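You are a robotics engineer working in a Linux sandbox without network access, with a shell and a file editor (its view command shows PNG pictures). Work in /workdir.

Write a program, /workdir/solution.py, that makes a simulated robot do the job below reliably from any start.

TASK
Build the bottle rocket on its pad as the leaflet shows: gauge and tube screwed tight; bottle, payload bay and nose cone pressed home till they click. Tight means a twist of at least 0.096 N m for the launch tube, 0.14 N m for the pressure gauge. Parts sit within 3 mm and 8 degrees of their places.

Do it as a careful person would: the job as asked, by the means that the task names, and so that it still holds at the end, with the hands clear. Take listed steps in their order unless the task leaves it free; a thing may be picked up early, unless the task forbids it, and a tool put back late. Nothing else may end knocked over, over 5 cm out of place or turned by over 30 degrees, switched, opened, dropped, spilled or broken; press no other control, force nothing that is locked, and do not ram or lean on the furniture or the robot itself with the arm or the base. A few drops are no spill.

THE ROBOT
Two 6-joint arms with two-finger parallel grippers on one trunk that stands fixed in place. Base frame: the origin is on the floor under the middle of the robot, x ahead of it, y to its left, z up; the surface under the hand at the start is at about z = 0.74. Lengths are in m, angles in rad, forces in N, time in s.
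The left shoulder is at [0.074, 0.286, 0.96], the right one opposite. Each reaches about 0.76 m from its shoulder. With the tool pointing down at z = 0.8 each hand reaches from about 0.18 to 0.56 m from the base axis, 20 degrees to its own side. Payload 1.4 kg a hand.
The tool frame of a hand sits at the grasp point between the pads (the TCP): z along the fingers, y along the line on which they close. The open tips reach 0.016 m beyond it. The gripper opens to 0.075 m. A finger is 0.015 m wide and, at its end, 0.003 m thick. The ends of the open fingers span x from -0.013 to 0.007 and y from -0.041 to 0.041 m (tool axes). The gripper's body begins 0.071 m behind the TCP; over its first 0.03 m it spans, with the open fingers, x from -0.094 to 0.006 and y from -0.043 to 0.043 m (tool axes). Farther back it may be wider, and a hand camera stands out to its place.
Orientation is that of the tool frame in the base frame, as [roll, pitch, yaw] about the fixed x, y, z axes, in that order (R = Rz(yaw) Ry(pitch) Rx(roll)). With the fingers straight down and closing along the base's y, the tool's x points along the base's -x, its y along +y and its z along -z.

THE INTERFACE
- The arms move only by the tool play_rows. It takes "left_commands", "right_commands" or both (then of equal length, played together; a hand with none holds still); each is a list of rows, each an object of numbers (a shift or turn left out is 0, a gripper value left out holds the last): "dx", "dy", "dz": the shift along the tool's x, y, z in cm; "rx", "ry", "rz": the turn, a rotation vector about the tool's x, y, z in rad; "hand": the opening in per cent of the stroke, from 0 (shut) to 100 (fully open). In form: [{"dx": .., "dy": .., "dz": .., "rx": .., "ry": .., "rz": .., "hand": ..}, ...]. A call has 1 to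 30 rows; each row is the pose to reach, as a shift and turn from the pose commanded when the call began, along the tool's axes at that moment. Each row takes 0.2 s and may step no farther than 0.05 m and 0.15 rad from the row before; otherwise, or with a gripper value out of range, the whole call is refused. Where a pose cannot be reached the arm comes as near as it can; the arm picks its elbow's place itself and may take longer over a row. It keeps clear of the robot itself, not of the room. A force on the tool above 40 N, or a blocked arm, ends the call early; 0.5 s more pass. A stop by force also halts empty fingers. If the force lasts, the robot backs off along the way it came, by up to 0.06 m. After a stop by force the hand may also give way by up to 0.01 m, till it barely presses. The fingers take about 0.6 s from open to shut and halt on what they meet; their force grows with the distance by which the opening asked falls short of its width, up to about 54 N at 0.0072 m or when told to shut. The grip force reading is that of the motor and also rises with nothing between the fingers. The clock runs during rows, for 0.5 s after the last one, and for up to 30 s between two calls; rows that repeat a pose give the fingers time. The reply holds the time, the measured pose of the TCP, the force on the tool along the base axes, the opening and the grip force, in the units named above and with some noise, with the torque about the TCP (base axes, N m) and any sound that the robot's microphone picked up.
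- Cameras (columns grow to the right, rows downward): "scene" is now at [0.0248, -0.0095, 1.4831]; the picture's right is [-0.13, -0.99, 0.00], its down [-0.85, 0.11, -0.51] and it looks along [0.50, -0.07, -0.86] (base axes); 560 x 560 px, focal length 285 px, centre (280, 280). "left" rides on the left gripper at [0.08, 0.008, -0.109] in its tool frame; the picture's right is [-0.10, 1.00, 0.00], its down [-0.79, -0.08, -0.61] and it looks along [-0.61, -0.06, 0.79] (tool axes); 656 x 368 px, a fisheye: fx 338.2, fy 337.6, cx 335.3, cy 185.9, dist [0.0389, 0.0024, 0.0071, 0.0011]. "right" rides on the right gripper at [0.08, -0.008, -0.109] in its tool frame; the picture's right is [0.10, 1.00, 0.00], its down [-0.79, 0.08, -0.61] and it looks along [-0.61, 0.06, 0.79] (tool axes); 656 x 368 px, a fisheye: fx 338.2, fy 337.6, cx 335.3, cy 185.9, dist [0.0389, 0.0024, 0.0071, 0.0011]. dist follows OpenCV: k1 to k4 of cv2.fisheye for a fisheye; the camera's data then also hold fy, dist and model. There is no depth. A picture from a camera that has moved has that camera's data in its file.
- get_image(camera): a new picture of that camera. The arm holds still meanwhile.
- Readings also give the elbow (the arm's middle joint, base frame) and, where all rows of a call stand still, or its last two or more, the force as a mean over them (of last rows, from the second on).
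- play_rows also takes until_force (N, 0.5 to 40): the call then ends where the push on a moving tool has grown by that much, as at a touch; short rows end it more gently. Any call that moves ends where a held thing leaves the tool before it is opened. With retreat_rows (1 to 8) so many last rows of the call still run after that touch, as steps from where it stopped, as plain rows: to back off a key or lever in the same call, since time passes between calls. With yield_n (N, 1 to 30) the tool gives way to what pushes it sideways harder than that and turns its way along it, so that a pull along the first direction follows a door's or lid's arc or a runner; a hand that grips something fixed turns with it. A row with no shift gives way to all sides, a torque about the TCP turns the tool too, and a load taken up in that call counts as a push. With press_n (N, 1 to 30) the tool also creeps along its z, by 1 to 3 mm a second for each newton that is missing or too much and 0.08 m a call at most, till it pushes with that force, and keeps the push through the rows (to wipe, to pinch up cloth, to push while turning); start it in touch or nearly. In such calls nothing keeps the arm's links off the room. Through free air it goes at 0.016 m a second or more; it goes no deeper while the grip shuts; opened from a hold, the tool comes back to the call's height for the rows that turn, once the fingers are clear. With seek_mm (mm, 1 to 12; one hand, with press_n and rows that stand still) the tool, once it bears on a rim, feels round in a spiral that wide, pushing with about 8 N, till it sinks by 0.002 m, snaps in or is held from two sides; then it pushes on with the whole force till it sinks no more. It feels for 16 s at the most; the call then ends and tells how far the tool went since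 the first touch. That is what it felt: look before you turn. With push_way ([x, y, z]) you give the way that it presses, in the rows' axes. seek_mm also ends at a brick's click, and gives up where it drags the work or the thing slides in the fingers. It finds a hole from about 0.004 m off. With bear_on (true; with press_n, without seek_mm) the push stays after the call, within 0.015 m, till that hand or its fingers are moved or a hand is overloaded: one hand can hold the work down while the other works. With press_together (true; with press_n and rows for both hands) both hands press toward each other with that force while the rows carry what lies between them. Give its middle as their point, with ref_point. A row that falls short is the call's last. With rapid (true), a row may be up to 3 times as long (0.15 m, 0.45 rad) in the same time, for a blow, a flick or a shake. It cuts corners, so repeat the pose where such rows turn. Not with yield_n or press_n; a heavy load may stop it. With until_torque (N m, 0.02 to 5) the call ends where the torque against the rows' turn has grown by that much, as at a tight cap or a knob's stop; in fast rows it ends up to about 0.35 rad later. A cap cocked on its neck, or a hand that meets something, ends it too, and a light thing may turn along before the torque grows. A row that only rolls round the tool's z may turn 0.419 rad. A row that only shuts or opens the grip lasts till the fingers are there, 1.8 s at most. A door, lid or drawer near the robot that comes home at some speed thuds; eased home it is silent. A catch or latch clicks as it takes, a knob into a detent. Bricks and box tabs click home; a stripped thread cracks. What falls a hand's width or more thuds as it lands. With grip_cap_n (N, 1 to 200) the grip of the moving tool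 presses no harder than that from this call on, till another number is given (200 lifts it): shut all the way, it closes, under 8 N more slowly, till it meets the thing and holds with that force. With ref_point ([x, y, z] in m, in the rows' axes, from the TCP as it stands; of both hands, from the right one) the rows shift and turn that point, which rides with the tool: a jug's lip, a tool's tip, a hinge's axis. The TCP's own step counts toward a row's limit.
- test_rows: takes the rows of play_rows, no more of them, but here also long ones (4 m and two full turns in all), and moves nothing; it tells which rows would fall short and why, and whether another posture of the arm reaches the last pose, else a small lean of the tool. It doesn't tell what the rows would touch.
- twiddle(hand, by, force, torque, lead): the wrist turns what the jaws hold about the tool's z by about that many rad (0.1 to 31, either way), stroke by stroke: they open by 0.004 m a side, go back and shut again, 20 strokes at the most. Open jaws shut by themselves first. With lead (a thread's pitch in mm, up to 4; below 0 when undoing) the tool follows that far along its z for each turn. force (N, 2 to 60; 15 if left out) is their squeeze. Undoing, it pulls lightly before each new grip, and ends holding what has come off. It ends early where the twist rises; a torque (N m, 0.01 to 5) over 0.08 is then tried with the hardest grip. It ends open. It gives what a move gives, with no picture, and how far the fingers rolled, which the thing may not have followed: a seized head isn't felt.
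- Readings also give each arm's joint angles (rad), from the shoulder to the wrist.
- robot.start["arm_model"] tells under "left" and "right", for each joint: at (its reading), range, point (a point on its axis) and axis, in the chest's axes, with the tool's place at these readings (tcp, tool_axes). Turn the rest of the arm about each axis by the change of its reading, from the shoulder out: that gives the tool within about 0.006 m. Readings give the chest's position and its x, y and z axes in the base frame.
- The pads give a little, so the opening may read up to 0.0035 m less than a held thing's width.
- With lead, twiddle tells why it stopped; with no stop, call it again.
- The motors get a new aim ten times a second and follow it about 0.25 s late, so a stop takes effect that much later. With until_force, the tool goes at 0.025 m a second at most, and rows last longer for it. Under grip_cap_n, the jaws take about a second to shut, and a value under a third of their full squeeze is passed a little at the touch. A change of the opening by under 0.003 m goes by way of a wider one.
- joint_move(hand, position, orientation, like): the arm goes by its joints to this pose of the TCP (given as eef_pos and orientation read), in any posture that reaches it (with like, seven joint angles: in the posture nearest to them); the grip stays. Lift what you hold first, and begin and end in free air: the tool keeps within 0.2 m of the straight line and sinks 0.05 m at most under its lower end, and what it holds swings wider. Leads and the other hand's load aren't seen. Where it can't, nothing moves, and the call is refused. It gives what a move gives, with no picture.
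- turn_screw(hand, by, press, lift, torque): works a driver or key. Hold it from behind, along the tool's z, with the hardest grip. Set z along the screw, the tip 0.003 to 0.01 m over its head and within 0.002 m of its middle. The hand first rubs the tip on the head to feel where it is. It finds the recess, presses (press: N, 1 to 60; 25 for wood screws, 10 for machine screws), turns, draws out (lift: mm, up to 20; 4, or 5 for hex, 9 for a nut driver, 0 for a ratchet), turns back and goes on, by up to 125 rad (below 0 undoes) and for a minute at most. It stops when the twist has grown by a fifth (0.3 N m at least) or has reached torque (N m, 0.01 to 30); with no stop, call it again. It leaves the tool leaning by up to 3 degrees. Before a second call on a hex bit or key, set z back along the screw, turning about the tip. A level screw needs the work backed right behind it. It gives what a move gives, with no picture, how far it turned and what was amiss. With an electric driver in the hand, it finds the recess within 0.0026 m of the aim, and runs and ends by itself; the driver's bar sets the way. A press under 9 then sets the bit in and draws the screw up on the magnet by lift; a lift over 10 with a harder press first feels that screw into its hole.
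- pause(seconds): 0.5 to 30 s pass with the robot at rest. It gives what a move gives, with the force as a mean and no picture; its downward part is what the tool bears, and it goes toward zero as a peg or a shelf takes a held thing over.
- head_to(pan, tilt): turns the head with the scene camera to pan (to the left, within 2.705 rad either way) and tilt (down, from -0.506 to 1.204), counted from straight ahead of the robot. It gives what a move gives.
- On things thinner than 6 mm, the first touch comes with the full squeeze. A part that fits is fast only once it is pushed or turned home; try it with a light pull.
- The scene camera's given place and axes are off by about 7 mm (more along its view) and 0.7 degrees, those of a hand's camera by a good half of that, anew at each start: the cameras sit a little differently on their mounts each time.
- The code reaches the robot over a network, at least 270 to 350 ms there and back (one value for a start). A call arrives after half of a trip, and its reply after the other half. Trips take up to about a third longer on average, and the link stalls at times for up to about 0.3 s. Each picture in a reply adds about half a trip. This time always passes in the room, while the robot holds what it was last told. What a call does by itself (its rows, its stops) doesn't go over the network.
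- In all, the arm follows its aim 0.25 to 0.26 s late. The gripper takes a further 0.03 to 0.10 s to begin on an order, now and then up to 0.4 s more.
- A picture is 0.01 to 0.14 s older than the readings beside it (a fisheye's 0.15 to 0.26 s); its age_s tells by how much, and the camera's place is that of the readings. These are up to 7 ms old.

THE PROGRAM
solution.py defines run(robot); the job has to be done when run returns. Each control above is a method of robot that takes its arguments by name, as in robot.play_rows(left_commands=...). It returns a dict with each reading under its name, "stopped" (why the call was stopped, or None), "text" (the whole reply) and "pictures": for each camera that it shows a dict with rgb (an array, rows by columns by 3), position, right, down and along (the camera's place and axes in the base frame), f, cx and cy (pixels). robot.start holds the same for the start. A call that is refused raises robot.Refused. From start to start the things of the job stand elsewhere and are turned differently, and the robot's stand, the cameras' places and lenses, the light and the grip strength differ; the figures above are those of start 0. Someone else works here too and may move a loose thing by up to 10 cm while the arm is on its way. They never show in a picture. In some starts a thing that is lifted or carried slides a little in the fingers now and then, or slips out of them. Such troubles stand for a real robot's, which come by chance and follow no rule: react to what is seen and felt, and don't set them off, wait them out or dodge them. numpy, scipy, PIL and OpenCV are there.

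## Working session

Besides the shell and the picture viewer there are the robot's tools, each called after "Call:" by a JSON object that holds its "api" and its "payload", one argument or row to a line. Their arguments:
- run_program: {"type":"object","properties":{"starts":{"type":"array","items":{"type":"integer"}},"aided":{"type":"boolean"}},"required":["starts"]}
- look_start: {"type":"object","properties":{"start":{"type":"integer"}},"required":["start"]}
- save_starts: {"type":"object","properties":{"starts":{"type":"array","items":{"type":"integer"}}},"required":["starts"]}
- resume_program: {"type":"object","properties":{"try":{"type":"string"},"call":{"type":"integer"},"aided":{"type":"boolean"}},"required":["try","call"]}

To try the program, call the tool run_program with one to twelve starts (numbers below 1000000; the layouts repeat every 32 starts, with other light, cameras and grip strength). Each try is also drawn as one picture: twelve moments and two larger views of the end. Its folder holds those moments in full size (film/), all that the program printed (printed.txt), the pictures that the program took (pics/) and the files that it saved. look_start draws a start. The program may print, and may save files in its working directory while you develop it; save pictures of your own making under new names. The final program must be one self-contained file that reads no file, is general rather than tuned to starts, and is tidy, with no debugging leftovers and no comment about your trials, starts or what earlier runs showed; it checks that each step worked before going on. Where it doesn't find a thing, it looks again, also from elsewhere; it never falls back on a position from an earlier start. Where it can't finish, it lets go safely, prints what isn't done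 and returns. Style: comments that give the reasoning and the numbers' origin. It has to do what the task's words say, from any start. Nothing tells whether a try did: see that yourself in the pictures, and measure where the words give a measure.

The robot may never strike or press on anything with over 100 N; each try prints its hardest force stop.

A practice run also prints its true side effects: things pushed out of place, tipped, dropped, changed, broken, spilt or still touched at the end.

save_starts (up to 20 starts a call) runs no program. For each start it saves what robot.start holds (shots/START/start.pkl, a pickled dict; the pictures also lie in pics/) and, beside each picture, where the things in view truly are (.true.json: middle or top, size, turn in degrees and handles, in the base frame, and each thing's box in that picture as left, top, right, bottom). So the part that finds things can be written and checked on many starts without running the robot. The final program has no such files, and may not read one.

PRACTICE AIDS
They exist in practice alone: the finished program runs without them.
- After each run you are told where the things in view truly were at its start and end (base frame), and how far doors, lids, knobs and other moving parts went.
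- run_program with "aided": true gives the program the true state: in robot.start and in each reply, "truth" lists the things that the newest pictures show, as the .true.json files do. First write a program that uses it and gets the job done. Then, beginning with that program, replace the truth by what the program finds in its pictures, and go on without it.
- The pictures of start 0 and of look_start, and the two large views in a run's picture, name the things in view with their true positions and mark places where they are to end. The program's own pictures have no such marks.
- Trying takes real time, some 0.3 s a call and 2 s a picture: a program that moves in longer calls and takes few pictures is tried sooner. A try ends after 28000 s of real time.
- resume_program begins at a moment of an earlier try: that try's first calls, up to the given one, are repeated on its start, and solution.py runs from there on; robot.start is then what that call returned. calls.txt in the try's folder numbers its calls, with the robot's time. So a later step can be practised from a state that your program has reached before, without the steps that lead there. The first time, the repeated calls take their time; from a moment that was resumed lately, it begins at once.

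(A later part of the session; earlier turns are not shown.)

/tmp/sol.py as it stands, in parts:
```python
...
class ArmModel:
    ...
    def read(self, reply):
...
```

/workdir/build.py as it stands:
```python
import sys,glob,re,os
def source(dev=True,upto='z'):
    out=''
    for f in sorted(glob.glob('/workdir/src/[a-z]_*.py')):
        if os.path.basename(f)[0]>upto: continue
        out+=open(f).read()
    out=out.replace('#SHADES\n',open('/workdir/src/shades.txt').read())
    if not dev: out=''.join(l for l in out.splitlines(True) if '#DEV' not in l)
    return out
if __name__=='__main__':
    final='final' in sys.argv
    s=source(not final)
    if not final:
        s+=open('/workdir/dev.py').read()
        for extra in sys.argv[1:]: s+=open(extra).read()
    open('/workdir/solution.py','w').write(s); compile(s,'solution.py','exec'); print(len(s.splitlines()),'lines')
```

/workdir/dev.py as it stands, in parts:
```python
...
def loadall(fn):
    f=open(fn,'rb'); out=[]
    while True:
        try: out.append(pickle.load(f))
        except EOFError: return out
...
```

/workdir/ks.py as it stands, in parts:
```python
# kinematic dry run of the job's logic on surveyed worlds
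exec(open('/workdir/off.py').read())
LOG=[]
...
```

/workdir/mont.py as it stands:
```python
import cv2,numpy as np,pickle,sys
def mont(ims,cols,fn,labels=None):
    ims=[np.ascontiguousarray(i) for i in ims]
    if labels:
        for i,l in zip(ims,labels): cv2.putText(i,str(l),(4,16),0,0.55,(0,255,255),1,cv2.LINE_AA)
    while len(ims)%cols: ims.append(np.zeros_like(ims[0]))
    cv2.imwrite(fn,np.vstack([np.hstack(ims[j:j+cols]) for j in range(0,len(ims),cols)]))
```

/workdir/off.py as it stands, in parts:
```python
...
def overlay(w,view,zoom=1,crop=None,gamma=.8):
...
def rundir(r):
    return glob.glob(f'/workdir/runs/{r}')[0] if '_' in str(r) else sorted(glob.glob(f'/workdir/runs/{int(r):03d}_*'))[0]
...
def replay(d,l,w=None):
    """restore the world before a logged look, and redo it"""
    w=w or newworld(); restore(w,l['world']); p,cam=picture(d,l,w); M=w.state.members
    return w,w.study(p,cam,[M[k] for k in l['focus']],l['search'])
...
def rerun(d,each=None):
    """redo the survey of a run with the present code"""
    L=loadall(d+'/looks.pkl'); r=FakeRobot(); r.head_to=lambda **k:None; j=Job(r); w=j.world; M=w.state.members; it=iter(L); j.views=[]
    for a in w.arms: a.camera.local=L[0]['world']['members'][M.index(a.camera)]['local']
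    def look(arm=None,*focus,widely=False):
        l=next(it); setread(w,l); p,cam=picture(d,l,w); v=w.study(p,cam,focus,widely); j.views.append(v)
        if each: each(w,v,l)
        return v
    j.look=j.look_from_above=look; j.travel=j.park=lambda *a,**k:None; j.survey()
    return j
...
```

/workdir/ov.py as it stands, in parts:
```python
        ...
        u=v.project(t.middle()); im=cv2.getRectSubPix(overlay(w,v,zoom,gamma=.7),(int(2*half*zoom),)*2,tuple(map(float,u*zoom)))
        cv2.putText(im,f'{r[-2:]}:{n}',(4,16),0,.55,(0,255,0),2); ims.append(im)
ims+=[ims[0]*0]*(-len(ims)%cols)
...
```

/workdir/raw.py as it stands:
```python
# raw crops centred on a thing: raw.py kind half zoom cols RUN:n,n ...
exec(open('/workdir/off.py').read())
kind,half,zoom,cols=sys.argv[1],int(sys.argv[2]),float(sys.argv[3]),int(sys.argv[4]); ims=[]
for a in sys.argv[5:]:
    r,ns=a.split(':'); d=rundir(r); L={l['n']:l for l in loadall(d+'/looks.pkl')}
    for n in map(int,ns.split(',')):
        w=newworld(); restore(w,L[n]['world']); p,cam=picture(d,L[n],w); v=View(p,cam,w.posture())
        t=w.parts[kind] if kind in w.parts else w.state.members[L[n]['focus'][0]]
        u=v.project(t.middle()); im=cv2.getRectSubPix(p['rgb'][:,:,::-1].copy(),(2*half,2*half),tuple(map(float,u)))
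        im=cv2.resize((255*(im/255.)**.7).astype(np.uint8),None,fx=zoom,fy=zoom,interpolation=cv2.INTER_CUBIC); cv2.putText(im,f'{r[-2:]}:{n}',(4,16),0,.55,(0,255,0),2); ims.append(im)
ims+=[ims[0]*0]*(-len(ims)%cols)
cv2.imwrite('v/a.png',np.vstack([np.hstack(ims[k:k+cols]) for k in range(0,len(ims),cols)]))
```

```bash
cd /workdir && cat src/m_job.py; sed -n 80,145p src/k_scout.py
```

```text
# ---------------------------------------------------------------------------
# The job
# ---------------------------------------------------------------------------

# The leaflet's steps: the part, its base, the height of its seat over the base's foot, and its fit.
STEPS = [('gauge', 'stud', 0, Fit(0.0115, 0.0115, 0.0015, rests=0.006)),
         ('tube', 'socket', 0.004, Fit(0.016, 0.016, 0.0015, rests=0.006)),
         ('seal', 'tube', 0.016, Fit(0.079, 0.079, 0.001, rests=0.07, push=0, shove=0)),
         ('collar', 'tube', -0.004, Fit(0.028, 0.099, 0.0012)),
         ('can', 'collar', 0.038, Fit(0.008, 0.061, 0.0012)),
         *[('fin', 'can', 0, Fit(0.0443, 0.052, 0.0006, push=0, shove=3))] * 4,
         ('bottle', 'tube', 0.024, Fit(0.071, 0.073, 0.001, push=7, snaps=True)),
         ('bay', 'bottle', 0.117, Fit(0.022, 0.022, 0.001, push=7, snaps=True)),
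         ('ballast', 'bay', 0.0245, Fit(0.008, 0.008, 0.0015, push=1)),
         ('chute', 'ballast', 0.013, Fit(0.005, 0.007, 0.0015, push=1)),
         ('nose', 'bay', 0.024, Fit(0.0086, 0.0475, 0.001, push=7, snaps=True))]
LATE_PARTS = ('bottle', 'bay', 'ballast', 'chute', 'nose')
PITCH = 0.002
THREADS = dict(gauge=0.4, tube=0.28)
ANY_TURN = np.arange(0, TURN, SPIN_STEP)


class Job(Hands):
    def work(self):
        self.survey()
        self.persist(self.look_ahead)
        for number, step in enumerate(STEPS):
            if done(self, number, step[0]): continue #DEV
            mark(self) #DEV
            self.persist(self.add, *step)
            if step[0] in ('fin', 'bottle', 'nose') and not self.free_rails():
                self.persist(self.square_fins, (2 if step[0] == 'fin' else 4) * DEG)

    def persist(self, task, *arguments):
        for self.world.setbacks in range(10):
            try:
                return task(*arguments)
            except Trouble as trouble:
                note('TROUBLE', trouble) #DEV
                last = trouble
                with contextlib.suppress(Trouble):
                    self.recover()
        raise last

    def recover(self):
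        """Get the hands free of whatever went wrong."""
        thing = self.held()
        if thing and (thing.built or thing.screwed):
            self.let_go(thing.seat)
        elif thing:
            thing.parent.ease()
            self.lift(thing, 0)

    def add(self, kind, base_kind, height, fit):
        """Fetch a part and fit it."""
        base, held = self.parts[base_kind], self.held()
        # After setbacks a new grip may do better.
        if held and (held.kind != kind or self.world.setbacks % 3 == 2 or self.can_is_cocked()):
            self.set_aside(held)
        self.rotate_can(0)
        thing = self.held() or self.parts.get(kind) or self.next_fin()
        note(f'=== {kind}') #DEV
        if kind == 'seal' and thing.seat and thing.seat.base is base and not thing.found:
            self.comb(thing.seat)
        self.seek(thing)
        if thing.parent is base:    # from an attempt that was broken off
            if kind in THREADS and thing.seat.height() < fit.rests + 0.004:
                return self.screw(thing.seat)
            if kind not in THREADS and self.shows_home(thing.seat):
                return self.confirm(thing.seat)

        def goals(router):
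            if kind == 'fin':
                return ([router.station(base.pose() @ rail, base, fit) for rail in self.free_rails()]
                        + ([] if router.in_hand else self.turned_rails(router, fit)))
            return [router.station(base.pose() @ frame(height * UP), base, fit, ANY_TURN, kind in THREADS)]

        thing.screwed = False
        seat = self.bring(thing, goals)
        if kind in THREADS:
            return self.screw(seat)
        arm = thing.parent
        self.let_go(seat)
        self.confirm(seat, fit.snaps and 'snap' in arm.heard)

    def bring(self, thing, goals):
        """Take a thing to one of the stations that goals(router) gives, by way of other places if
        need be, and lower it there. Returns its seat; it is still held."""
        for _ in range(14):
            self.seek(self.parts['pad'])
            self.seek(thing)
            leg = self.next_leg(thing, goals)
            if leg.cost == np.inf:
                self.make_room(thing)
                continue
            note(f'leg {leg.cost:.1f} {leg.arm.name} tilt {math.degrees(math.acos(-leg.grip.pose[2, 2])):.0f}', 'goal' if leg.end is leg.goal else 'air' if leg.meeting else leg.end.pose[:3, 3] * 100) #DEV
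            if leg.goal.turn:
                self.rotate_can(leg.goal.turn)
            elif thing.parent not in self.arms:
                self.take(thing, leg.arm, leg.grip, leg.taken_at)
                self.lift(thing)
            elif leg.meeting:
                self.hand_over(thing, *leg.meeting)
            else:
                base, pose = leg.end.base, spun(leg.end.pose, leg.left_at)
                seat = Seat(thing, base, inv(base.pose()) @ pose if base else pose, leg.end.fit)
                self.lower(seat)
                if leg.end is leg.goal:
                    return seat
                self.let_go(seat)
        raise Trouble(f'the {thing.kind} has been set down time and again')

    def next_leg(self, thing, goals):
        """Plan a thing's route. Odd grips are thought of only if the good ones won't do well."""
        router = Router(self.world, thing, self.grip if thing.parent in self.arms else None)
        leg = router.route(goals(router))
        if router.in_hand or leg.cost < 5 * LEG_COST:
            return leg
        router = Router(self.world, thing, odd=True)
        return min(leg, router.route(goals(router)), key=lambda leg: leg.cost)

    def loose_parts(self):
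        return [t for t in self.world.things if t.found and t.parent is None and t.kind not in FURNITURE]

    def can_take(self, thing):
        return any(Router(self.world, thing, odd=odd).source().cost.min() < 8 for odd in (False, True))

    def make_room(self, thing):
        """Set aside a part that keeps the hands from a thing, or else draw the thing nearer."""
        for other in sorted(self.loose_parts(), key=lambda t: norm(t.place() - thing.place()))[:5]:
            if other is not thing and not self.held():
                other.found = False
                helps = self.can_take(thing)
                other.found = True
                if helps and not self.can_take(thing) and self.can_take(other):
                    return self.set_aside(other)
        self.rake(thing)

    def look_ahead(self):
        """Set aside the parts that the finished rocket would shut in."""
        rocket = self.parts['rocket']
        for thing in filter(None, [self.held(), *self.loose_parts()]):
            rocket.found = True
            shut_in = thing.kind in LATE_PARTS and not self.can_take(thing)
            rocket.found = False
            if thing.parent in self.arms or shut_in and self.can_take(thing):
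                self.set_aside(thing)

    def set_aside(self, thing):
        """Put a part well clear of the rocket, of the robot, and of the ways to the farthest parts."""
        note(f'=== aside {thing.kind}') #DEV
        avoid = [np.linspace(self.parts['socket'].place(), (0.15, 0, TABLE), 9)]
        avoid += [np.linspace(shoulder(np.sign(t.place()[1])), t.place(), 20)[8:]
                  for t in self.loose_parts() if t is not thing and t.place()[0] > 0.62]

        def goals(router):
            stations = [station for more in router.relays() for station in more if not station.giver]
            for station in stations:
                apart = norm((np.vstack(avoid) - station.pose[:3, 3])[:, :2]).min()
                station.cost += 0 if station.base else (max(0.2 - apart, 0) / 0.03) ** 2
            return stations

        self.let_go(self.bring(thing, goals))

    def shows_home(self, seat):
        """Whether the last look found a thing in its seat: within the task's 3 mm, and upright."""
        there = seat.there()
        note(f'home? {seat.thing.kind}', there[:3, 3] * 1e3, 'lean %.1f' % (lean(there) / DEG), 'score %.2f' % self.world.scores.get(seat.thing, np.nan)) #DEV
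        return self.world.scores.get(seat.thing, 0) > 0.13 and abs(there[2, 3]) < 0.003 and lean(there) < COCKED

    def confirm(self, seat, felt=False):
        """Count a part as built if it has been felt to be fast in its seat, or shows there.
        If it doesn't at once, each hand in turn goes to have a better look."""
        thing, lookouts = seat.thing, list(self.arms)
        while not (self.shows_home(seat) or felt):
            if not lookouts:
                self.doubt(thing)
                raise Trouble(f'the {thing.kind} does not sit in its place')
            self.lend_an_eye(lookouts.pop(), thing, [])
            self.look_closely(thing)
        thing.put(seat.base, spun(seat.local, heading(seat.there()[:3, 0])), six(0.4, 0.4, 0.6, 0.4, 0.4, 1))
        thing.built = True

    def comb(self, seat):
        """Run the fingers down both sides of the tube, in case the seal hangs askew on it."""
        note('=== comb') #DEV
        router = Router(self.world, seat.thing)
        station = router.station(seat.pose() @ frame(0.015 * UP), seat.base, seat.fit)
        costs = station.cost + [grip.cost for grip in router.grips]
        i, j = np.unravel_index(costs.argmin(), costs.shape)
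        arm, grip = self.arms[i], router.grips[j]

        def aim(height):
            return spun(seat.pose() @ frame(height * UP), station.spin[i, j]) @ grip.pose

        arm.opening = 0.025     # between the tube's 20 mm and the seal's 33
        self.travel(arm, aim(seat.fit.clear + 0.03))
        self.look(arm, seat.base)
        arm.settle(aim(seat.fit.clear + 0.012))
        arm.follow(arm.reach([aim(height) for height in np.linspace(seat.fit.clear, 0.015, 8)]), 0.005, until_force=12)
        self.release(arm, grip)

    def screw(self, seat):
        """Turn a part clockwise, stroke by stroke, until two strokes running find it tight."""
        thing = seat.thing
        note(f'=== screw {thing.kind}') #DEV
        thing.screwed = True
        if thing.parent in self.arms:
            self.park(self.other(thing.parent))
            self.stroke(seat, self.room_to_turn(thing))
            self.let_go(seat)
            mark(self) #DEV
        arm, grip, spin, angle = Router(self.world, thing).swing(-TURN)
        self.take(thing, arm, grip, spin)
        total, was_tight = 0, False
        while True:
            went, tight = self.stroke(seat, angle)
            total -= went
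            note(f'total {total / TURN:.2f}') #DEV
            self.leave(seat)
            if tight and was_tight or total > 5 * TURN:
                break
            was_tight = tight
            arm.follow(self.arc(arm, thing.pose() @ grip.pose, thing.pose(), -went), 0.02)
            self.look(arm, thing)
            note('height %.1f' % (1e3 * seat.height())) #DEV
            arm.settle(spun(thing.pose(), -went) @ grip.pose)
            self.shut(thing, arm, grip, -went)
        self.draw_back(arm, thing)
        if not tight:
            raise Trouble(f'the {thing.kind} does not get tight')
        self.confirm(seat, total > 1.2 * TURN)

    def stroke(self, seat, angle):
        """Turn a held part by up to angle. Returns how far it went, and whether it is tight."""
        arm, axis = seat.thing.parent, seat.base.pose()
        start = shifted(arm.tool, -0.003 * UP)
        free = arm.follow(self.arc(arm, start, axis, angle, -angle / TURN * PITCH), 0.012, until_torque=0.15)
        went = stop = self.turned(start, arm.tool, angle / 2)
        note(f'stroke {went:.2f} of {angle:.2f} M', (arm.moment * 100), 'F', arm.force, 'lag %.0f' % (arm.roll_lag() * 1e3)) #DEV
        if free or arm.stopped == 'out of reach' and went < -0.3:
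            return went, False
        arm.lead[3:] = 0
        aim, upright = went, -arm.tool[2, 2]
        while aim > max(angle - 0.1, stop - 0.7):
            aim -= 0.05 if arm.roll_lag() < 0.015 else 0.025
            arm.line(shifted(swung(start, axis[:3, 3], rot_z(aim)), aim / TURN * PITCH * UP))
            went = self.turned(start, arm.tool, angle / 2)
            note(f'  step {aim:.3f} {went:.3f} M', (arm.moment * 100), 'F', arm.force, 'lag %.0f' % (arm.roll_lag() * 1e3)) #DEV
            if arm.roll_lag() > 0.01 + 0.09 * THREADS[seat.thing.kind] * upright:
                return went, True
        return went, False

    def room_to_turn(self, thing):
        router = Router(self.world, thing, self.grip)
        costs = router.costs(spun(thing.pose(), -np.arange(1, 19) * SPIN_STEP), 0)[self.arms.index(thing.parent), :, -1]
        return -SPIN_STEP * max(np.cumprod(costs < costs[0] + 2.5).sum(), 1)

    def free_rails(self):
        taken = [fin.local[:3, 3] for fin in self.world.fins if fin.built]
        return [rail for rail in RAILS if all(norm(rail[:3, 3] - p) > 0.02 for p in taken)]

    def next_fin(self):
        """One that has gone astray, else the nearest: its slot is then free for passing on the far ones."""
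        return min((fin for fin in self.world.fins if not fin.built),
                   key=lambda fin: fin.place()[0] * (fin.known() and fin.parent is not self.parts['can']))

    def turned_rails(self, router, fit):
        """The stations that a fin could go to if the can, which is loose, were turned first."""
        can, rails = self.parts['can'], self.free_rails()
        saved, options = can.local, []
        askew = heading((inv(self.parts['pad'].pose()) @ can.pose())[:3, 0])
        for facing in np.arange(0, TURN, 15 * DEG) - askew:
            turn, rail = min(((wrap(facing - heading(rail[:3, 0])), rail) for rail in rails), key=lambda p: abs(p[0]))
            can.local = spun(saved, turn)
            station = router.station(can.pose() @ rail, can, fit)
            station.cost += 1 + 0.2 * abs(turn) + 0.3 * (abs(wrap(askew + turn, TURN / 4)) > 0.1)
            station.turn = turn * (abs(turn) > 0.1)
            options.append(station)
        can.local = saved
        return options

    def can_is_cocked(self):
        return self.parts['can'].built and lean(self.parts['can'].local) > COCKED

    def rotate_can(self, angle):
        """Turn the can on the collar, and set it upright if it isn't."""
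        can, collar, seat = self.parts['can'], self.parts['collar'], self.parts['can'].seat
        while (cocked := self.can_is_cocked()) or abs(angle) > 1.5 * DEG:
            note(f'turn can {angle / DEG:.0f} {cocked}') #DEV
            arm, grip, spin, part = Router(self.world, can).swing(angle or DEG)
            self.take(can, arm, grip, spin)
            seat.local = spun(seat.local, heading(seat.there()[:3, 0]))
            if cocked:
                arm.settle(seat.tool(0.01))
                arm.press(seat.tool(0), can.place(), 3)
            start = arm.tool
            arm.follow(self.arc(arm, start, collar.pose(), part), 0.012)
            arm.settle(swung(start, collar.place(), rot_z(part)))
            angle -= self.turned(start, arm.tool, part)
            self.let_go(seat)
            self.confirm(seat)

    def square_fins(self, within):
        """See that the fins stand square to the pad, as the leaflet shows them. The can is loose, and
        whatever rubs on it turns it."""
        can = self.parts['can']
        for _ in range(3):
            views = [self.look(arm, self.parts['pad']) for arm in self.arms if not arm.parked]
            turn = max(np.arange(-40, 50, 5) * DEG,
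                       key=lambda a: self.world.poll(can, spun(can.pose(), a), views)[0] - 0.1 * abs(a))
            self.world.anchor(can, can.parent, spun(can.local, turn), six(0.4, 0.4, 0.6, 0.4, 0.4, 4), views)
            askew = wrap(heading((inv(self.parts['pad'].pose()) @ can.pose())[:3, 0]), TURN / 4)
            note(f'askew {askew / DEG:.1f}') #DEV
            if abs(askew) < within:
                return
            self.rotate_can(-askew)

    def wind_up(self):
        """Put down what is still held, and get the hands clear."""
        for _ in range(3):
            with contextlib.suppress(Trouble):
                self.recover()
                if self.held():
                    self.set_aside(self.held())
        for arm in self.arms:
            with contextlib.suppress(Trouble):
                self.park(arm)

    def missing(self):
        return [thing.kind for thing in self.world.things
                if thing.kind in HOLDS and not thing.built]


def run(robot):
    job = Job(robot)
    try:
        job.work()
    except Trouble as trouble:
        print(f'Given up, because {trouble}. Not fitted: {", ".join(job.missing()) or "nothing"}.')
    job.wind_up()
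        worth = norm(np.cross(rays, unit(foot - arm.camera.place()))) / (far + 0.1)
        bodies = arm.bodies(helper.camera) + [(t.shape, t.pose(), t) for t in self.world.things
                                              if t.known() and t is not thing]
        points, best = carry(thing.pose(), thing.shape.skin), []
        for i in np.argsort(-worth):
            if len(best) < 25 and space.clearance(q[i:i + 1], helper.gap)[0] > 0.025:
                eye = (tools[i] @ helper.camera.local)[:3, 3]
                hidden = cast(bodies, eye, unit(points - eye))[0] < norm(points - eye) - 0.003
                best.append((worth[i] * (1 - hidden.mean()), i))
        for worth, i in sorted(best)[:-4:-1]:
            with contextlib.suppress(Trouble):
                note(f'helper worth {worth:.1f} far {far[i]}') #DEV
                return self.move(helper, tools[i])

    def survey(self):
        """Find everything. Seeing the same things from many postures also tells the arms' errors."""
        world = self.world
        self.polls = {} #DEV
        self.robot.head_to(pan=0, tilt=0.95)
        views = [self.look_from_above()]
        for arm, post in itertools.product(self.arms, SURVEY):
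            for kind in LANDMARKS:
                if not self.parts[kind].found:
                    world.find(self.parts[kind], views[-1:], SURE, fallen=False)
            self.travel(arm, self.post(arm, *post))
            views.append(self.look(arm, widely=True))
        # What shows surely is placed first, so that no doubtful thing can take its place.
        things = [self.parts[kind] for kind in TELLTALES if kind not in ('tube', 'fin')]
        for needed, fallen in (SURE, False), (SEEN, True), (SEEN / 2, False):
            for thing in things:
                if needed == SURE or not thing.found:
                    world.find(thing, views, needed, fallen)
                    self.polls[thing.kind] = world.polls #DEV

    def seek(self, thing):
        """Find a thing, if it has been lost sight of: from above, then from ever more sides.
        Whatever else is missing is sought along with it."""
        if thing.known():
            return
        note(f'=== seek {thing.kind}') #DEV
        views = [self.look_from_above()]
        last = thing.last_place if thing.last_place is not None else self.parts['pad'].place()
        posts = sorted(((arm, self.post(arm, *post)) for arm in self.arms for post in SURVEY),
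                       key=lambda p: norm(carry(p[1], [-0.08, 0, 0.2]) - last))
        for arm, T in posts:
            try:
                self.travel(arm, shifted(T, 0.02 * UP))
            except Trouble:
                continue
            views.append(self.look(arm))
            # After setbacks it may be a look-alike that is found first, so more views are waited for.
            if len(views) % 2 == 0 or len(views) < 2 * min(self.world.setbacks, 5):
                continue
            for lost in self.world.things:
                if not lost.found and lost.kind != 'rocket':
                    self.world.find(lost, views, np.interp(len(views), (3, 9, 13), (SURE, SEEN, 0.7 * SEEN)))
                    note('  find', lost.kind, self.world.polls, lost.parent and lost.parent.kind) #DEV
            if thing.known():
                return
        raise Trouble(f'the {thing.kind} is not to be seen')


SAG = 0.003
LANDMARKS = ('pad', 'rack', 'stand', 'can', 'collar', 'nose')
SURVEY = [(45, 0.2, 0.97, 0, 20), (15, 0.38, 0.97, 4, -60), (-30, 0.43, 0.97, 12, -55),
          (0, 0.36, 1.0, 28, -5), (-15, 0.32, 0.97, 0, 10), (-45, 0.2, 0.97, 0, 5)]
```

```bash
cd /workdir && for s in 52 43 53; do echo "--- $s"; sed -n '/=== seal/,/=== collar/p' runs/034_start$s/log.txt | cut -c1-150 | grep -av "  to [0-9]" | head -48; done
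```

```text
--- 52
[243] === seal
[243] leg 3.1 left tilt 40 goal
[246] look l | seal 0.91 e[-3.8  3.1 -0.4] t0/0
[250] look l | seal 0.90 e[-3.9  3.  -0.4] t0/0
[253] gap 30.7
[255] look l | seal 0.84 e[-4.5  2.7  1.5] t1/1
[255] leg 2.7 left tilt 39 goal
[257] look l | seal 0.78 e[-3.9  1.6  1. ] t0/1 | tube 1.14 e[-3.5  0.5 -0.3] t0/0
[259] helper worth 2.3 far 0.25
[260] aligned seal aside [0. 0. 0.]
[261] look l | seal 0.78 e[-4.3  1.3  1.2] t0/1 | tube 0.85 e[-3.4  0.6 -0.2] t0/0
[262] look r | seal 0.77 e[-3.6  0.6  0.7] t0/1 | tube 1.01 e[-3.5  0.7 -0.2] t0/0
[265] look l | seal 0.76 e[-3.4  1.1  1. ] t0/1 | tube 0.85 e[-3.5  0.7 -0.2] t0/0
[266] look r | seal 0.70 e[-3.2  0.9  0.8] t0/1 | tube 0.91 e[-3.5  0.8 -0.2] t0/0
[280] look l | seal nan e[ -3.3   0.6 -68.9] t0/18
[281] look r | seal nan e[ -3.2   0.6 -68.9] t0/18
[281] home? seal [0. 0. 3.] lean 0.0 score nan
[281] helper worth 2.7 far 0.2
[283] look l | seal -0.17 e[ -3.2   0.5 -68.9] t0/18
[284] look r | seal nan e[ -3.2   0.5 -68.8] t0/18
[284] home? seal [0. 0. 3.] lean 0.0 score -0.17
[284] helper worth 2.7 far 0.2
[286] look l | seal -0.05 e[ -3.2   0.5 -68.8] t0/18
[287] look r | seal 0.27 e[ -3.5   0.3 -79.1] t0/18
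[287] home? seal [-0.  -0.3 -7.2] lean 0.3 score 0.27
[287] TROUBLE the seal does not sit in its place
[287] === seal
[287] === comb
[290] look r | tube 0.91 e[-3.4  0.5 -0.1] t0/0
[295] === seek seal
[302]   find seal [(0.25, [0.5, -0.03]), (-0.63, [0.5, -0.03]), (0.36, [0.37, 0.67]), (0.1, [0.27, -0.4]), (0.21, [0.32, 0.67])] None
[306]   find seal [(0.26, [0.5, -0.03]), (-0.63, [0.5, -0.03]), (0.37, [0.37, 0.67]), (0.44, [0.67, 0.68]), (0.44, [0.82, 0.68]), (0.1, [0.27, -0.4])]
[306] TROUBLE no way to bring the seal to its place
[306] === seal
[306] TROUBLE no way to bring the seal to its place
[306] === seal
[306] TROUBLE no way to bring the seal to its place
[306] === seal
[306] TROUBLE no way to bring the seal to its place
[306] === seal
[306] TROUBLE no way to bring the seal to its place
[306] === seal
[306] TROUBLE no way to bring the seal to its place
[306] === seal
[306] TROUBLE no way to bring the seal to its place
[306] === seal
[306] TROUBLE no way to bring the seal to its place
[306] === seal
--- 43
[275] === seal
[275] leg 3.0 right tilt 40 goal
[278] look r | seal 0.79 e[ 2.1 -1.1 -0.3] t0/0
[285] look r | seal 0.73 e[ 2.  -1.2 -0.3] t0/0
[289] gap 30.7
[291] look r | seal 0.79 e[ 1.1 -1.3  0.1] t0/1
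[291] leg 2.6 right tilt 39 goal
[292]   >> heard: thud
[293] look r | seal -0.48 e[  2.3 -63.  127.5] t0/0 | tube 0.83 e[ 2.5 -2.2 -0.4] t0/0
[295] TROUBLE the seal is no longer between the fingers
[295] === seal
[295] === seek seal
[302]   find seal [(0.59, [0.44, 0.08]), (0.18, [0.29, -0.53]), (0.16, [0.29, 0.01])] None
[302] leg 8.0 left tilt 30 goal
[304] look l | seal 0.79 e[ 2.5 -1.7 -0.3] t0/0
[312] look l | seal 0.84 e[ 2.6 -1.6 -0.3] t0/0
[319] gap 31.4
[321] look l | seal 0.76 e[ 1.6 -0.4 -0.4] t0/1
[321] leg 3.0 left tilt 29 goal
[323] look l | seal 0.73 e[ 2.2 -1.5  2. ] t0/1 | tube 1.18 e[ 2.4 -2.5 -0.3] t0/0
[325] helper worth 2.4 far 0.25
[326] aligned seal aside [0. 0. 0.]
[327] look l | seal 0.71 e[ 2.2 -1.6  1. ] t0/1 | tube 1.17 e[ 2.4 -2.5 -0.3] t0/0
[328] look r | seal 0.69 e[ 2.3 -1.9  0.6] t0/1 | tube 1.11 e[ 2.3 -2.4 -0.2] t0/0
[331] look l | seal 0.76 e[ 2.1 -1.7  1.1] t0/1 | tube 0.91 e[ 2.4 -2.4 -0.3] t0/0
[332] look r | seal 0.67 e[ 2.2 -1.8  0.9] t0/1 | tube 1.10 e[ 2.3 -2.4 -0.2] t0/0
[346] look l | seal -0.20 e[  1.5  -2.7 -69. ] t0/17
[347] look r | seal nan e[  1.5  -2.6 -68.9] t0/17
[347] home? seal [-0.  0.  3.] lean 0.0 score -0.20
[347] helper worth 2.7 far 0.2
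[349] look l | seal -0.19 e[  1.6  -2.6 -69. ] t0/17
[350] look r | seal nan e[  1.6  -2.6 -68.9] t0/17
[350] home? seal [ 0. -0.  3.] lean 0.0 score -0.19
[350] helper worth 2.7 far 0.2
[352] look l | seal -0.12 e[  1.6  -2.6 -68.9] t0/17
[353] look r | seal 0.16 e[  1.   -2.5 -80.5] t0/17
[353] home? seal [-0.4 -0.3 -8.5] lean 0.2 score 0.16
[353] TROUBLE the seal does not sit in its place
[353] === seal
[353] === comb
[356] look r | tube 0.85 e[ 2.5 -2.4 -0.2] t0/0
[362] === seek seal
[373]   find seal [(-0.03, [0.44, 0.02]), (0.28, [0.44, 0.02]), (0.2, [0.27, -0.38]), (0.14, [0.28, 0.0]), (0.18, [0.27, 0.65])] None
[378]   find seal [(0.02, [0.44, 0.02]), (0.27, [0.44, 0.02]), (0.16, [0.27, -0.38]), (0.16, [0.27, 0.34]), (0.18, [0.27, 0.65]), (0.14, [0.28, 0.0])]
[383]   find seal [(-0.03, [0.44, 0.02]), (0.24, [0.44, 0.02]), (0.16, [0.27, -0.38]), (0.18, [0.27, 0.65]), (0.15, [0.28, 0.0]), (0.17, [0.28, 0.37])
[388]   find seal [(-0.02, [0.44, 0.02]), (0.24, [0.44, 0.02]), (0.16, [0.27, -0.38]), (0.2, [0.29, -0.35]), (0.18, [0.27, 0.65]), (0.15, [0.29, 0.0])
[394]   find seal [(0.01, [0.44, 0.02]), (0.25, [0.44, 0.02]), (0.16, [0.27, 0.01]), (0.15, [0.27, -0.04]), (0.15, [0.27, -0.38]), (0.13, [0.27, 0.34]
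[394] home? seal [-2.   0.6 72.6] lean 4.6 score 0.25
--- 53
[231] === seal
[231] leg 3.4 left tilt 20 goal
[233] look l | seal 0.60 e[ 4.5  1.6 -0.2] t0/0
[238] look l | seal 0.61 e[ 4.5  1.7 -0.2] t0/0
[242] gap 30.9
[244] look l | seal 0.62 e[3.6 1.  3.7] t1/1
[244] leg 2.9 left tilt 21 goal
[247] look l | seal -0.24 e[ 157.3 -362.8  143.4] t1/0 | tube 0.67 e[ 4.3  0.2 -0.3] t0/0
[249] TROUBLE the seal is no longer between the fingers
[249] === seal
[249] === seek seal
[256]   find seal [(0.63, [0.29, 0.37]), (0.11, [0.19, 0.17])] None
[256] leg 3.4 left tilt 20 goal
[258] look l | seal 0.60 e[ 3.7  0.8 -0.3] t0/0
[263] look l | seal 0.62 e[ 3.5  1.  -0.3] t0/0
[268] gap 31.5
[270] look l | seal 0.63 e[4.1 0.2 2.2] t0/0
[270] leg 2.9 left tilt 21 goal
[273] look l | seal 0.59 e[ 3.9 -0.1  1.8] t1/0 | tube 0.66 e[ 4.2 -0.1 -0.4] t0/0
[275] helper worth 2.0 far 0.36
[276] aligned seal aside [0. 0. 0.]
[277] look l | seal 0.61 e[4.7 0.4 1.7] t1/1 | tube 0.57 e[ 4.2 -0.1 -0.4] t0/0
[278] look r | seal 0.81 e[4.6 0.3 0.9] t1/1 | tube 1.07 e[ 4.2 -0.1 -0.3] t0/0
[281] look l | seal 0.60 e[4.  0.7 0.4] t0/2 | tube 0.65 e[ 4.2 -0.1 -0.3] t0/0
[282] look r | seal 0.80 e[4.  0.7 0.5] t0/2 | tube 1.01 e[ 4.3 -0.1 -0.1] t0/0
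[292] aligned seal aside [-0.6  0.5  0. ]
[293] look l | seal 0.39 e[ 4.4  0.7 20. ] t1/18 | tube 0.87 e[ 4.1 -0.1 -0.2] t0/0
[294]   reconsider seal 55 -3 [ 0. 20.  0.  0.  0.  0.  0.  0.  0.]
[294] look r | seal 0.41 e[ 2.5 -0.7  4.9] t3/18 | tube 0.94 e[ 4.2 -0.1 -0. ] t0/0
[296] TROUBLE the seal is no longer between the fingers
[296] === seal
[296] === comb
[299] look r | tube 0.91 e[ 4.3 -0.1 -0.1] t0/0
[304] === seek seal
[315]   find seal [(0.23, [0.45, 0.01]), (-0.57, [0.45, 0.01]), (0.18, [0.18, -0.09]), (0.19, [0.78, -0.69]), (0.14, [0.19, 0.14])] None
[320]   find seal [(0.24, [0.45, 0.01]), (-0.6, [0.45, 0.01]), (0.24, [0.77, -0.68]), (0.17, [0.19, -0.11]), (0.15, [0.18, -0.44]), (0.16, [0.18, 0.14
[326]   find seal [(0.28, [0.45, 0.01]), (-0.58, [0.45, 0.01]), (0.22, [0.77, -0.68]), (0.18, [0.73, -0.67]), (0.16, [0.19, -0.11]), (0.18, [0.19, -0.
[332]   find seal [(0.31, [0.45, 0.01]), (-0.58, [0.45, 0.01]), (0.18, [0.19, -0.27]), (0.15, [0.19, 0.28]), (0.21, [0.77, -0.68]), (0.17, [0.73, -0.6
[332] home? seal [ 0.2 -1.9  0.5] lean 0.6 score 0.31
[332] home? seal [ 0.2 -1.9  0.5] lean 0.6 score 0.31
[332] mark
[332] === collar
```

```bash
cd /workdir && export OMP_NUM_THREADS=1 OPENBLAS_NUM_THREADS=1 && for s in 52 43 71 53 54 41 51 66 74 76; do echo "--- $s"; sed -n '/=== seal/,/=== collar/p' runs/034_start$s/log.txt | grep -a "  to [0-9]\|aligned" | awk '$2=="aligned"{printf "\n  ["$1"]"} $2=="to" && $5<83 {gsub(/\[ */,"[");printf " %s%s,%s", $5,$7,$8}' | cut -c1-260; echo; done; python3 raw.py tube 45 3 4 034_start52:280,281,287,290 034_start43:346,347,353,356 034_start53:293,294,299,332
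```

```text
--- 52

  [[260]] 81.4[0.6,0.8] 80.2[0.4,0.5] 77.6[0.3,0. 77.0[1.1,-0.2] 75.4[1.5,-0.2] 75.1[1.7,-0.7] 73.7[2.1,-1.1] 73.3[2.5,-1.1]

--- 43

  [[326]] 81.3[1.3,0.8] 79.6[1.4,0.7] 77.9[1.,1.] 75.9[0.2,-1.1] 76.3[1.,-0.1] 75.5[1.1,-0.5] 73.5[1.1,-0.1] 72.3[1.,-0.8]
  [[414]] 82.8[-0.8,-0.7] 81.3[-0.2,0.7] 79.7[1.,-0.1] 78.0[-0.3,-0.2] 77.0[-0.1,0.3] 74.3[-0.3,0.9] 69.4[-0.1,0.2]

--- 71

  [[286]] 82.2[-0.1,-0.5] 79.0[-0.2,0.1] 77.8[0.4,0. 76.9[0.6,-0.2] 76.7[1.8,-0.2] 75.3[2.6,-1.1] 75.4[2.6,-2.5]

--- 53

  [[276]] 79.3[-0.7,1. 79.0[-0.7,0.1] 78.7[-0.1,-0.7] 78.4[0.4,-0.3] 77.9[-0.1,-0.5]
  [[292]]

--- 54

  [[426]] 81.9[-1.6,-1.2] 81.7[-0.9,-0.7] 79.9[-0.6,-0.7] 79.4[0.,-0.6] 77.9[-1.,-2.3] 78.1[0.3,-0.6]
  [[624]] 80.3[-2.5,0.1] 79.6[-3.1,0.2] 79.3[-2.5,0.3]
  [[639]] 82.2[-2.9,0.2] 81.7[-1.8,-0.1] 79.5[-2.9,0.6] 78.7[-2.5,1.1] 78.3[-1.,0.9]
  [[655]] 82.6[-1.9,-0.7] 80.9[-3.3,1.6] 80.1[-0.9,0.6] 77.8[-1.4,0.2] 77.1[-2.1,1.2] 75.8[-1.3,1.7] 74.2[-0.9,1.6] 71.7[-0.9,2.2] 71.2[-0.7,2.5]

--- 41

  [[777]]
  [[824]]
  [[872]] 11.2[-0.6,-0. 7.0[-0.9,-0.9] 3.4[0.7,0.8]
  [[1013]] 80.0[1.4,1. 79.1[2.,0.8] 77.0[1.,0.4] 74.7[1.6,0.2] 69.0[1.,0.1]

--- 51

  [[246]] 82.8[1.1,0.1] 80.4[-0.,-0.8] 77.4[-0.3,-0.7] 75.5[-0.1,0.7] 74.4[0.4,0.4] 68.4[0.5,0.2]

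--- 66

  [[262]] 81.8[-0.,-1.1] 78.2[0.2,0.7] 77.9[0.7,1. 75.9[0.3,1.1] 73.1[0.5,0.7] 69.6[0.4,0.4]

--- 74

  [[253]] 82.7[0.9,0.5] 80.6[0.9,0.6] 79.6[0.,0.8] 77.9[-0.1,0.5] 76.8[1.1,0.7] 75.4[1.5,1.2] 70.6[0.8,0.5]

--- 76

  [[240]] 82.6[0.,-0.3] 81.4[-0.4,0.1] 80.0[0.4,-0.1] 78.0[1.6,0.4] 75.1[0.,-0.1] 74.4[0.,-0.3] 69.6[-0.3,-0.4]
```

View /workdir/v/a.png

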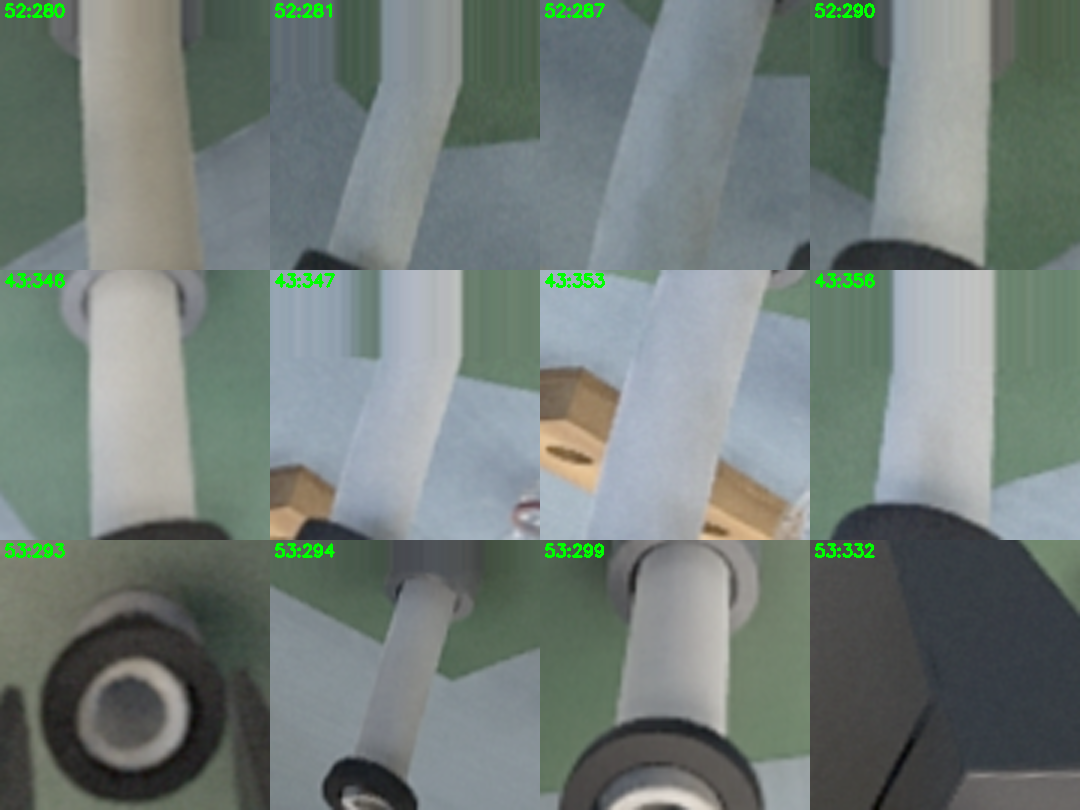

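```bash
cd /workdir && for s in 41 54; do echo "--- $s"; sed -n '/=== seal/,/=== collar/p' runs/034_start$s/log.txt | cut -c1-130 | grep -av "  to [0-9]\|helper\|=== seal" | head -44; done
```

```text
--- 41
[756] leg 3.0 right tilt 40 goal
[759] look r | seal 0.91 e[-0.5  1.2 -0.2] t0/0
[764] look r | seal 0.83 e[-0.4  1.2 -0.2] t0/0
[770] gap 31.0
[772] look r | seal 0.85 e[-0.2  1.7  1. ] t1/1
[772] leg 2.6 right tilt 39 goal
[774]   reconsider seal 214 2 [72. 83. 48. 46. 23. 23. 10.  0. 23.]
[774] look r | seal 0.84 e[ 1.7  4.2 20.5] t2/23 | tube 0.86 e[1.5 1.9 0.4] t0/0
[775]   >> heard: thud
[777] aligned seal aside [0. 0. 0.]
[778] look r | seal -0.57 e[-48.8  10.3 112.7] t0/180 | tube 1.16 e[1.4 1.9 0.4] t0/0
[779] look l | seal nan e[-48.8  10.3 112.7] t0/180 | tube 0.77 e[1.4 1.9 0.4] t0/0
[781] TROUBLE the seal is no longer between the fingers
[781] === comb
[784] look l | tube 0.83 e[1.5 2.  0.3] t0/0
[790] === seek seal
[797]   find seal [(-0.05, [0.53, 0.01]), (-0.52, [0.53, 0.01]), (0.18, [0.29, -0.02])] None
[802]   find seal [(0.04, [0.53, 0.01]), (-0.6, [0.53, 0.01]), (0.73, [0.58, -0.0]), (0.18, [0.29, -0.02])] None
[802] leg 8.0 right tilt 60 goal
[804] look r | seal 0.83 e[ 3.3  3.1 -0.3] t0/180
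[810] look r | seal 0.89 e[ 3.4  3.1 -0.3] t0/180
[817] gap 31.0
[819] look r | seal 0.81 e[4.1 3.2 0.3] t1/180
[819] leg 3.1 right tilt 62 goal
[821] look r | seal 0.83 e[3.7 2.9 1.2] t0/179 | tube 0.93 e[1.8 2.  0.2] t0/0
[824] aligned seal aside [0. 0. 0.]
[825] look r | seal -0.46 e[-184.7  223.3  128.3] t0/90 | tube 0.71 e[1.8 2.1 0.2] t0/0
[826] look l | seal nan e[-184.7  223.3  128.3] t0/90 | tube 0.64 e[1.8 2.  0.2] t0/0
[828] TROUBLE the seal is no longer between the fingers
[828] === comb
[831] look r | tube 1.04 e[1.8 2.  0.2] t0/0
[837] === seek seal
[849]   find seal [(0.07, [0.53, 0.01]), (-0.61, [0.53, 0.01]), (0.44, [0.73, -0.21]), (0.26, [0.29, -0.18])] None
[855]   find seal [(0.01, [0.53, 0.01]), (-0.61, [0.53, 0.01]), (0.42, [0.73, -0.21]), (0.26, [0.29, -0.18])] None
[855] === aside nose
[855] leg 6.4 left tilt 60 goal
[858] look l | nose 0.89 e[3.1 2.  0.5] t0/0
[864] look l | nose 0.78 e[3.1 2.  0.5] t0/0
[866] gap 58.7
[868] look l | nose 0.72 e[ 3.9  2.2 -0.1] t1/1
[868] leg 5.2 left tilt 60 goal
[870] look l | nose 0.93 e[1.5 5.2 0.4] t0/1
[872] aligned nose aside [0. 0. 0.]
[876]   to -0.9 h 1.3 off [ 1.8 -1.2] [ 0.1 -0.2  0.1] F [ 4.  -0.4 -0.9] 
--- 54
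[379] leg 3.9 left tilt 30 goal
[381] look l | seal 0.78 e[ 0.8  3.5 -0.3] t0/0
[387] look l | seal 0.72 e[ 0.8  3.5 -0.3] t0/0
[393] gap 31.7
[395] look l | seal 0.12 e[ 1.1  3.5 33. ] t0/0
[397] TROUBLE the seal is no longer between the fingers
[397] === seek seal
[403]   find seal [(0.18, [0.72, -0.67])] None
[407]   find seal [(0.79, [0.2, 0.23]), (0.18, [0.72, -0.67])] None
[407] leg 3.8 left tilt 30 goal
[409] look l | seal 0.69 e[ 0.8  3.2 -0.3] t0/0
[415] look l | seal 0.74 e[ 0.7  3.2 -0.3] t0/0
[419] gap 31.0
[421] look l | seal 0.69 e[0.6 3.4 1.2] t1/0
[421] leg 3.0 left tilt 31 goal
[423] look l | seal 0.55 e[2.8 5.6 5.5] t1/0 | tube 0.95 e[ 3.1  4.5 -0.4] t0/0
[426] aligned seal aside [0. 0. 0.]
[427] look l | seal 0.61 e[3.5 6.1 6.1] t1/1 | tube 0.66 e[ 3.1  4.5 -0.4] t0/0
[428]   reconsider seal 98 4 [37. 36. 30. 26. 33.  0. 25.  0.  9.]
[428] look r | seal 0.68 e[3.7 7.1 0.5] t1/1 | tube 1.00 e[ 3.1  4.5 -0.5] t0/0
[431] look l | seal 0.66 e[2.8 5.  1.5] t1/1 | tube 0.65 e[ 3.1  4.5 -0.5] t0/0
[432] look r | seal 0.69 e[2.8 5.  1.3] t1/1 | tube 1.20 e[ 3.1  4.5 -0.5] t0/0
[439]   >> stopped in row 4 (left hand): the held thing left the tool; the commanded pose is now the measured one
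[439] TROUBLE the left arm was stopped: stopped in row 4 (left hand): the held thing left the tool; the commanded pose is now the 
[442] look l | seal 0.09 e[ 0.9  5.4 23. ] t0/32
[443] look r | seal 0.08 e[ 0.9  5.4 23.1] t0/32
[445] === comb
[448] look l | tube 0.82 e[ 3.1  4.7 -0.3] t0/0
[451]   >> stopped in row 11 (left hand): the force on the tool changed by as much as was asked; the commanded pose now lies on th
[453] === seek seal
[464]   find seal [(-0.12, [0.49, 0.09]), (-0.09, [0.49, 0.09])] None
[468]   find seal [(-0.11, [0.49, 0.09]), (-0.09, [0.49, 0.09])] None
[473]   find seal [(-0.12, [0.49, 0.09]), (-0.06, [0.49, 0.09]), (0.19, [0.45, -0.66]), (0.18, [0.76, -0.67])] None
[477]   find seal [(-0.08, [0.49, 0.09]), (-0.02, [0.49, 0.09]), (0.13, [0.76, -0.67])] None
[483]   find seal [(-0.1, [0.49, 0.09]), (-0.06, [0.49, 0.09]), (0.17, [0.55, -0.67]), (0.13, [0.76, -0.67])] None
[483] TROUBLE the seal is not to be seen
[483] === comb
[486] look l | tube 0.88 e[ 3.3  4.5 -0.4] t0/0
[489]   >> stopped in row 6 (left hand): the force on the tool changed by as much as was asked; the commanded pose now lies on the
[491] === seek seal
[506]   find seal [(-0.15, [0.49, 0.09]), (-0.09, [0.49, 0.09]), (0.18, [0.77, -0.67])] None
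[511]   find seal [(-0.14, [0.49, 0.09]), (-0.08, [0.49, 0.09]), (0.18, [0.45, -0.66]), (0.2, [0.23, -0.66])] None
[515]   find seal [(-0.1, [0.49, 0.09]), (-0.02, [0.49, 0.09]), (0.2, [0.69, -0.67])] None
[521]   find seal [(-0.11, [0.49, 0.09]), (-0.04, [0.49, 0.09]), (0.22, [0.55, -0.67])] None
```

```bash
cd /workdir && echo "--- 46"; sed -n '/=== tube/,$p' runs/034_start46/log.txt | cut -c1-170 | head -24;  echo "--- 49"; sed -n '/=== seal/,$p' runs/034_start49/log.txt | cut -c1-170 | head -16; echo "--- 71"; sed -n '/=== screw gauge/,$p' runs/034_start71/log.txt | cut -c1-170 | head -24
```

```text
--- 46
[133] === tube
[133] leg 6.5 left tilt 70 goal
[136] look l | tube 0.14 e[11.1 -6.9  0.9] t0/0
[145] look l | tube 0.07 e[11.2 -6.9  0.9] t0/0
[145] TROUBLE the tube is not where it was
[145] === tube
[145] === seek tube
[152]   find tube [(0.78, [0.75, 0.07]), (0.75, [0.75, 0.07])] stand
[152] leg 6.0 left tilt 70 goal
[154] look l | tube 0.03 e[11.1 -7.6  1.5] t3/0
[154] TROUBLE the tube is not where it was
[154] === tube
[154] === seek tube
[166]   find tube [(0.78, [0.75, 0.07]), (0.72, [0.75, 0.07])] stand
[166] leg 6.9 left tilt 70 goal
[169] look l | tube 0.02 e[10.7 -7.8  0.3] t1/0
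[169] TROUBLE the tube is not where it was
[169] === tube
[169] === seek tube
[186]   find tube [(0.8, [0.75, 0.07]), (0.73, [0.75, 0.07])] stand
[186] leg 7.9 left tilt 70 goal
[188] look l | tube 0.12 e[ 8.4 -9.6  2.3] t0/0
[197] look l | tube 0.08 e[ 8.5 -9.8  2.3] t0/0
[197] TROUBLE the tube is not where it was
--- 49
[432] === seal
[432] === rake seal
[435] look l | seal 0.85 e[ 6.4  5.4 -0.4] t0/0
[441] look l | seal 0.83 e[ 6.3  5.5 -0.4] t0/0
[449] === seek seal
[456]   find seal [(0.57, [0.69, -0.0]), (0.16, [0.29, 0.0])] None
[456] === rake seal
[459] look l | seal 0.83 e[ 4.2  3.8 -0.3] t0/0
[463] look l | seal 0.81 e[ 4.7  1.6 -0.3] t0/0
[471] === seek seal
[478]   find seal [(0.32, [0.67, 0.02])] None
[483]   find seal [(0.3, [0.67, 0.02])] None
[489]   find seal [(0.33, [0.67, 0.02])] None
[495]   find seal [(0.25, [0.67, 0.02]), (0.16, [0.29, -0.35]), (0.19, [0.29, 0.36])] None
[501]   find seal [(0.25, [0.67, 0.02]), (0.18, [0.29, -0.35]), (0.17, [0.29, 0.36])] None
[507]   find seal [(0.23, [0.67, 0.02]), (0.14, [0.27, 0.01]), (0.17, [0.29, -0.35]), (0.08, [0.28, -0.56]), (0.17, [0.29, 0.36]), (-0.08, [0.68, 0.04])] None
--- 71
[57] === screw gauge
[59] stroke -2.61 of -2.62 M [11.  1.  5.] F [-4.2  3.3  0.3] lag 4
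[63] look l | gauge 0.47 e[ 9.8  1.  -0. ] t0/0
[63] mark
[66] look r | gauge 0.61 e[9.9 1.1 0. ] t0/0
[74] look r | gauge 0.05 e[10.   1.1 -0. ] t1/0
[74] TROUBLE the gauge is not where it was
[74] === gauge
[74] === seek gauge
[81]   find gauge [(0.62, [0.42, -0.03]), (0.59, [0.42, -0.03])] stud
[81] === screw gauge
[83] look r | gauge 0.65 e[ 9.9  0.6 -0.4] t1/0
[88] look r | gauge 0.08 e[ 9.9  0.4 -0.3] t2/0
[88] TROUBLE the gauge is not where it was
[88] === gauge
[88] === seek gauge
[99]   find gauge [(0.64, [0.42, -0.03]), (0.62, [0.42, -0.03])] stud
[99] === screw gauge
[101] look r | gauge 0.69 e[ 9.4  1.1 -0.2] t0/0
[106] look r | gauge 0.17 e[ 9.5  0.9 -0.2] t1/0
[108] gap 38.6
[110] stroke -3.14 of -3.14 M [-17.  28.   1.] F [5.7 3.2 1.5] lag 1
[110] total 0.50
[113] look r | gauge 0.10 e[ 9.5  0.3 -1.5] t0/0
```

```bash
cd /workdir && export OMP_NUM_THREADS=1 OPENBLAS_NUM_THREADS=1 && cat > shx.py <<'EOF'
# overlays of several runs: shx.py cols RUN:n,n ...
exec(open('/workdir/off.py').read())
cols=int(sys.argv[1]); ims=[]
for a in sys.argv[2:]:
    r,ns=a.split(':'); d=rundir(r); L={l['n']:l for l in loadall(d+'/looks.pkl')}
    for n in map(int,ns.split(',')):
        w,v=replay(d,L[n]); im=cv2.resize(overlay(w,v,1,gamma=.8),(656,368)); cv2.putText(im,f'{r[-2:]}:{n}',(4,16),0,.55,(0,255,0),2); ims.append(im)
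ims+=[ims[0]*0]*(-len(ims)%cols)
cv2.imwrite('v/a.png',np.vstack([np.hstack(ims[k:k+cols]) for k in range(0,len(ims),cols)]))
EOF
python3 shx.py 2 034_start46:136,145 034_start71:66,74 034_start49:463,478
```

```text
(no output)
```

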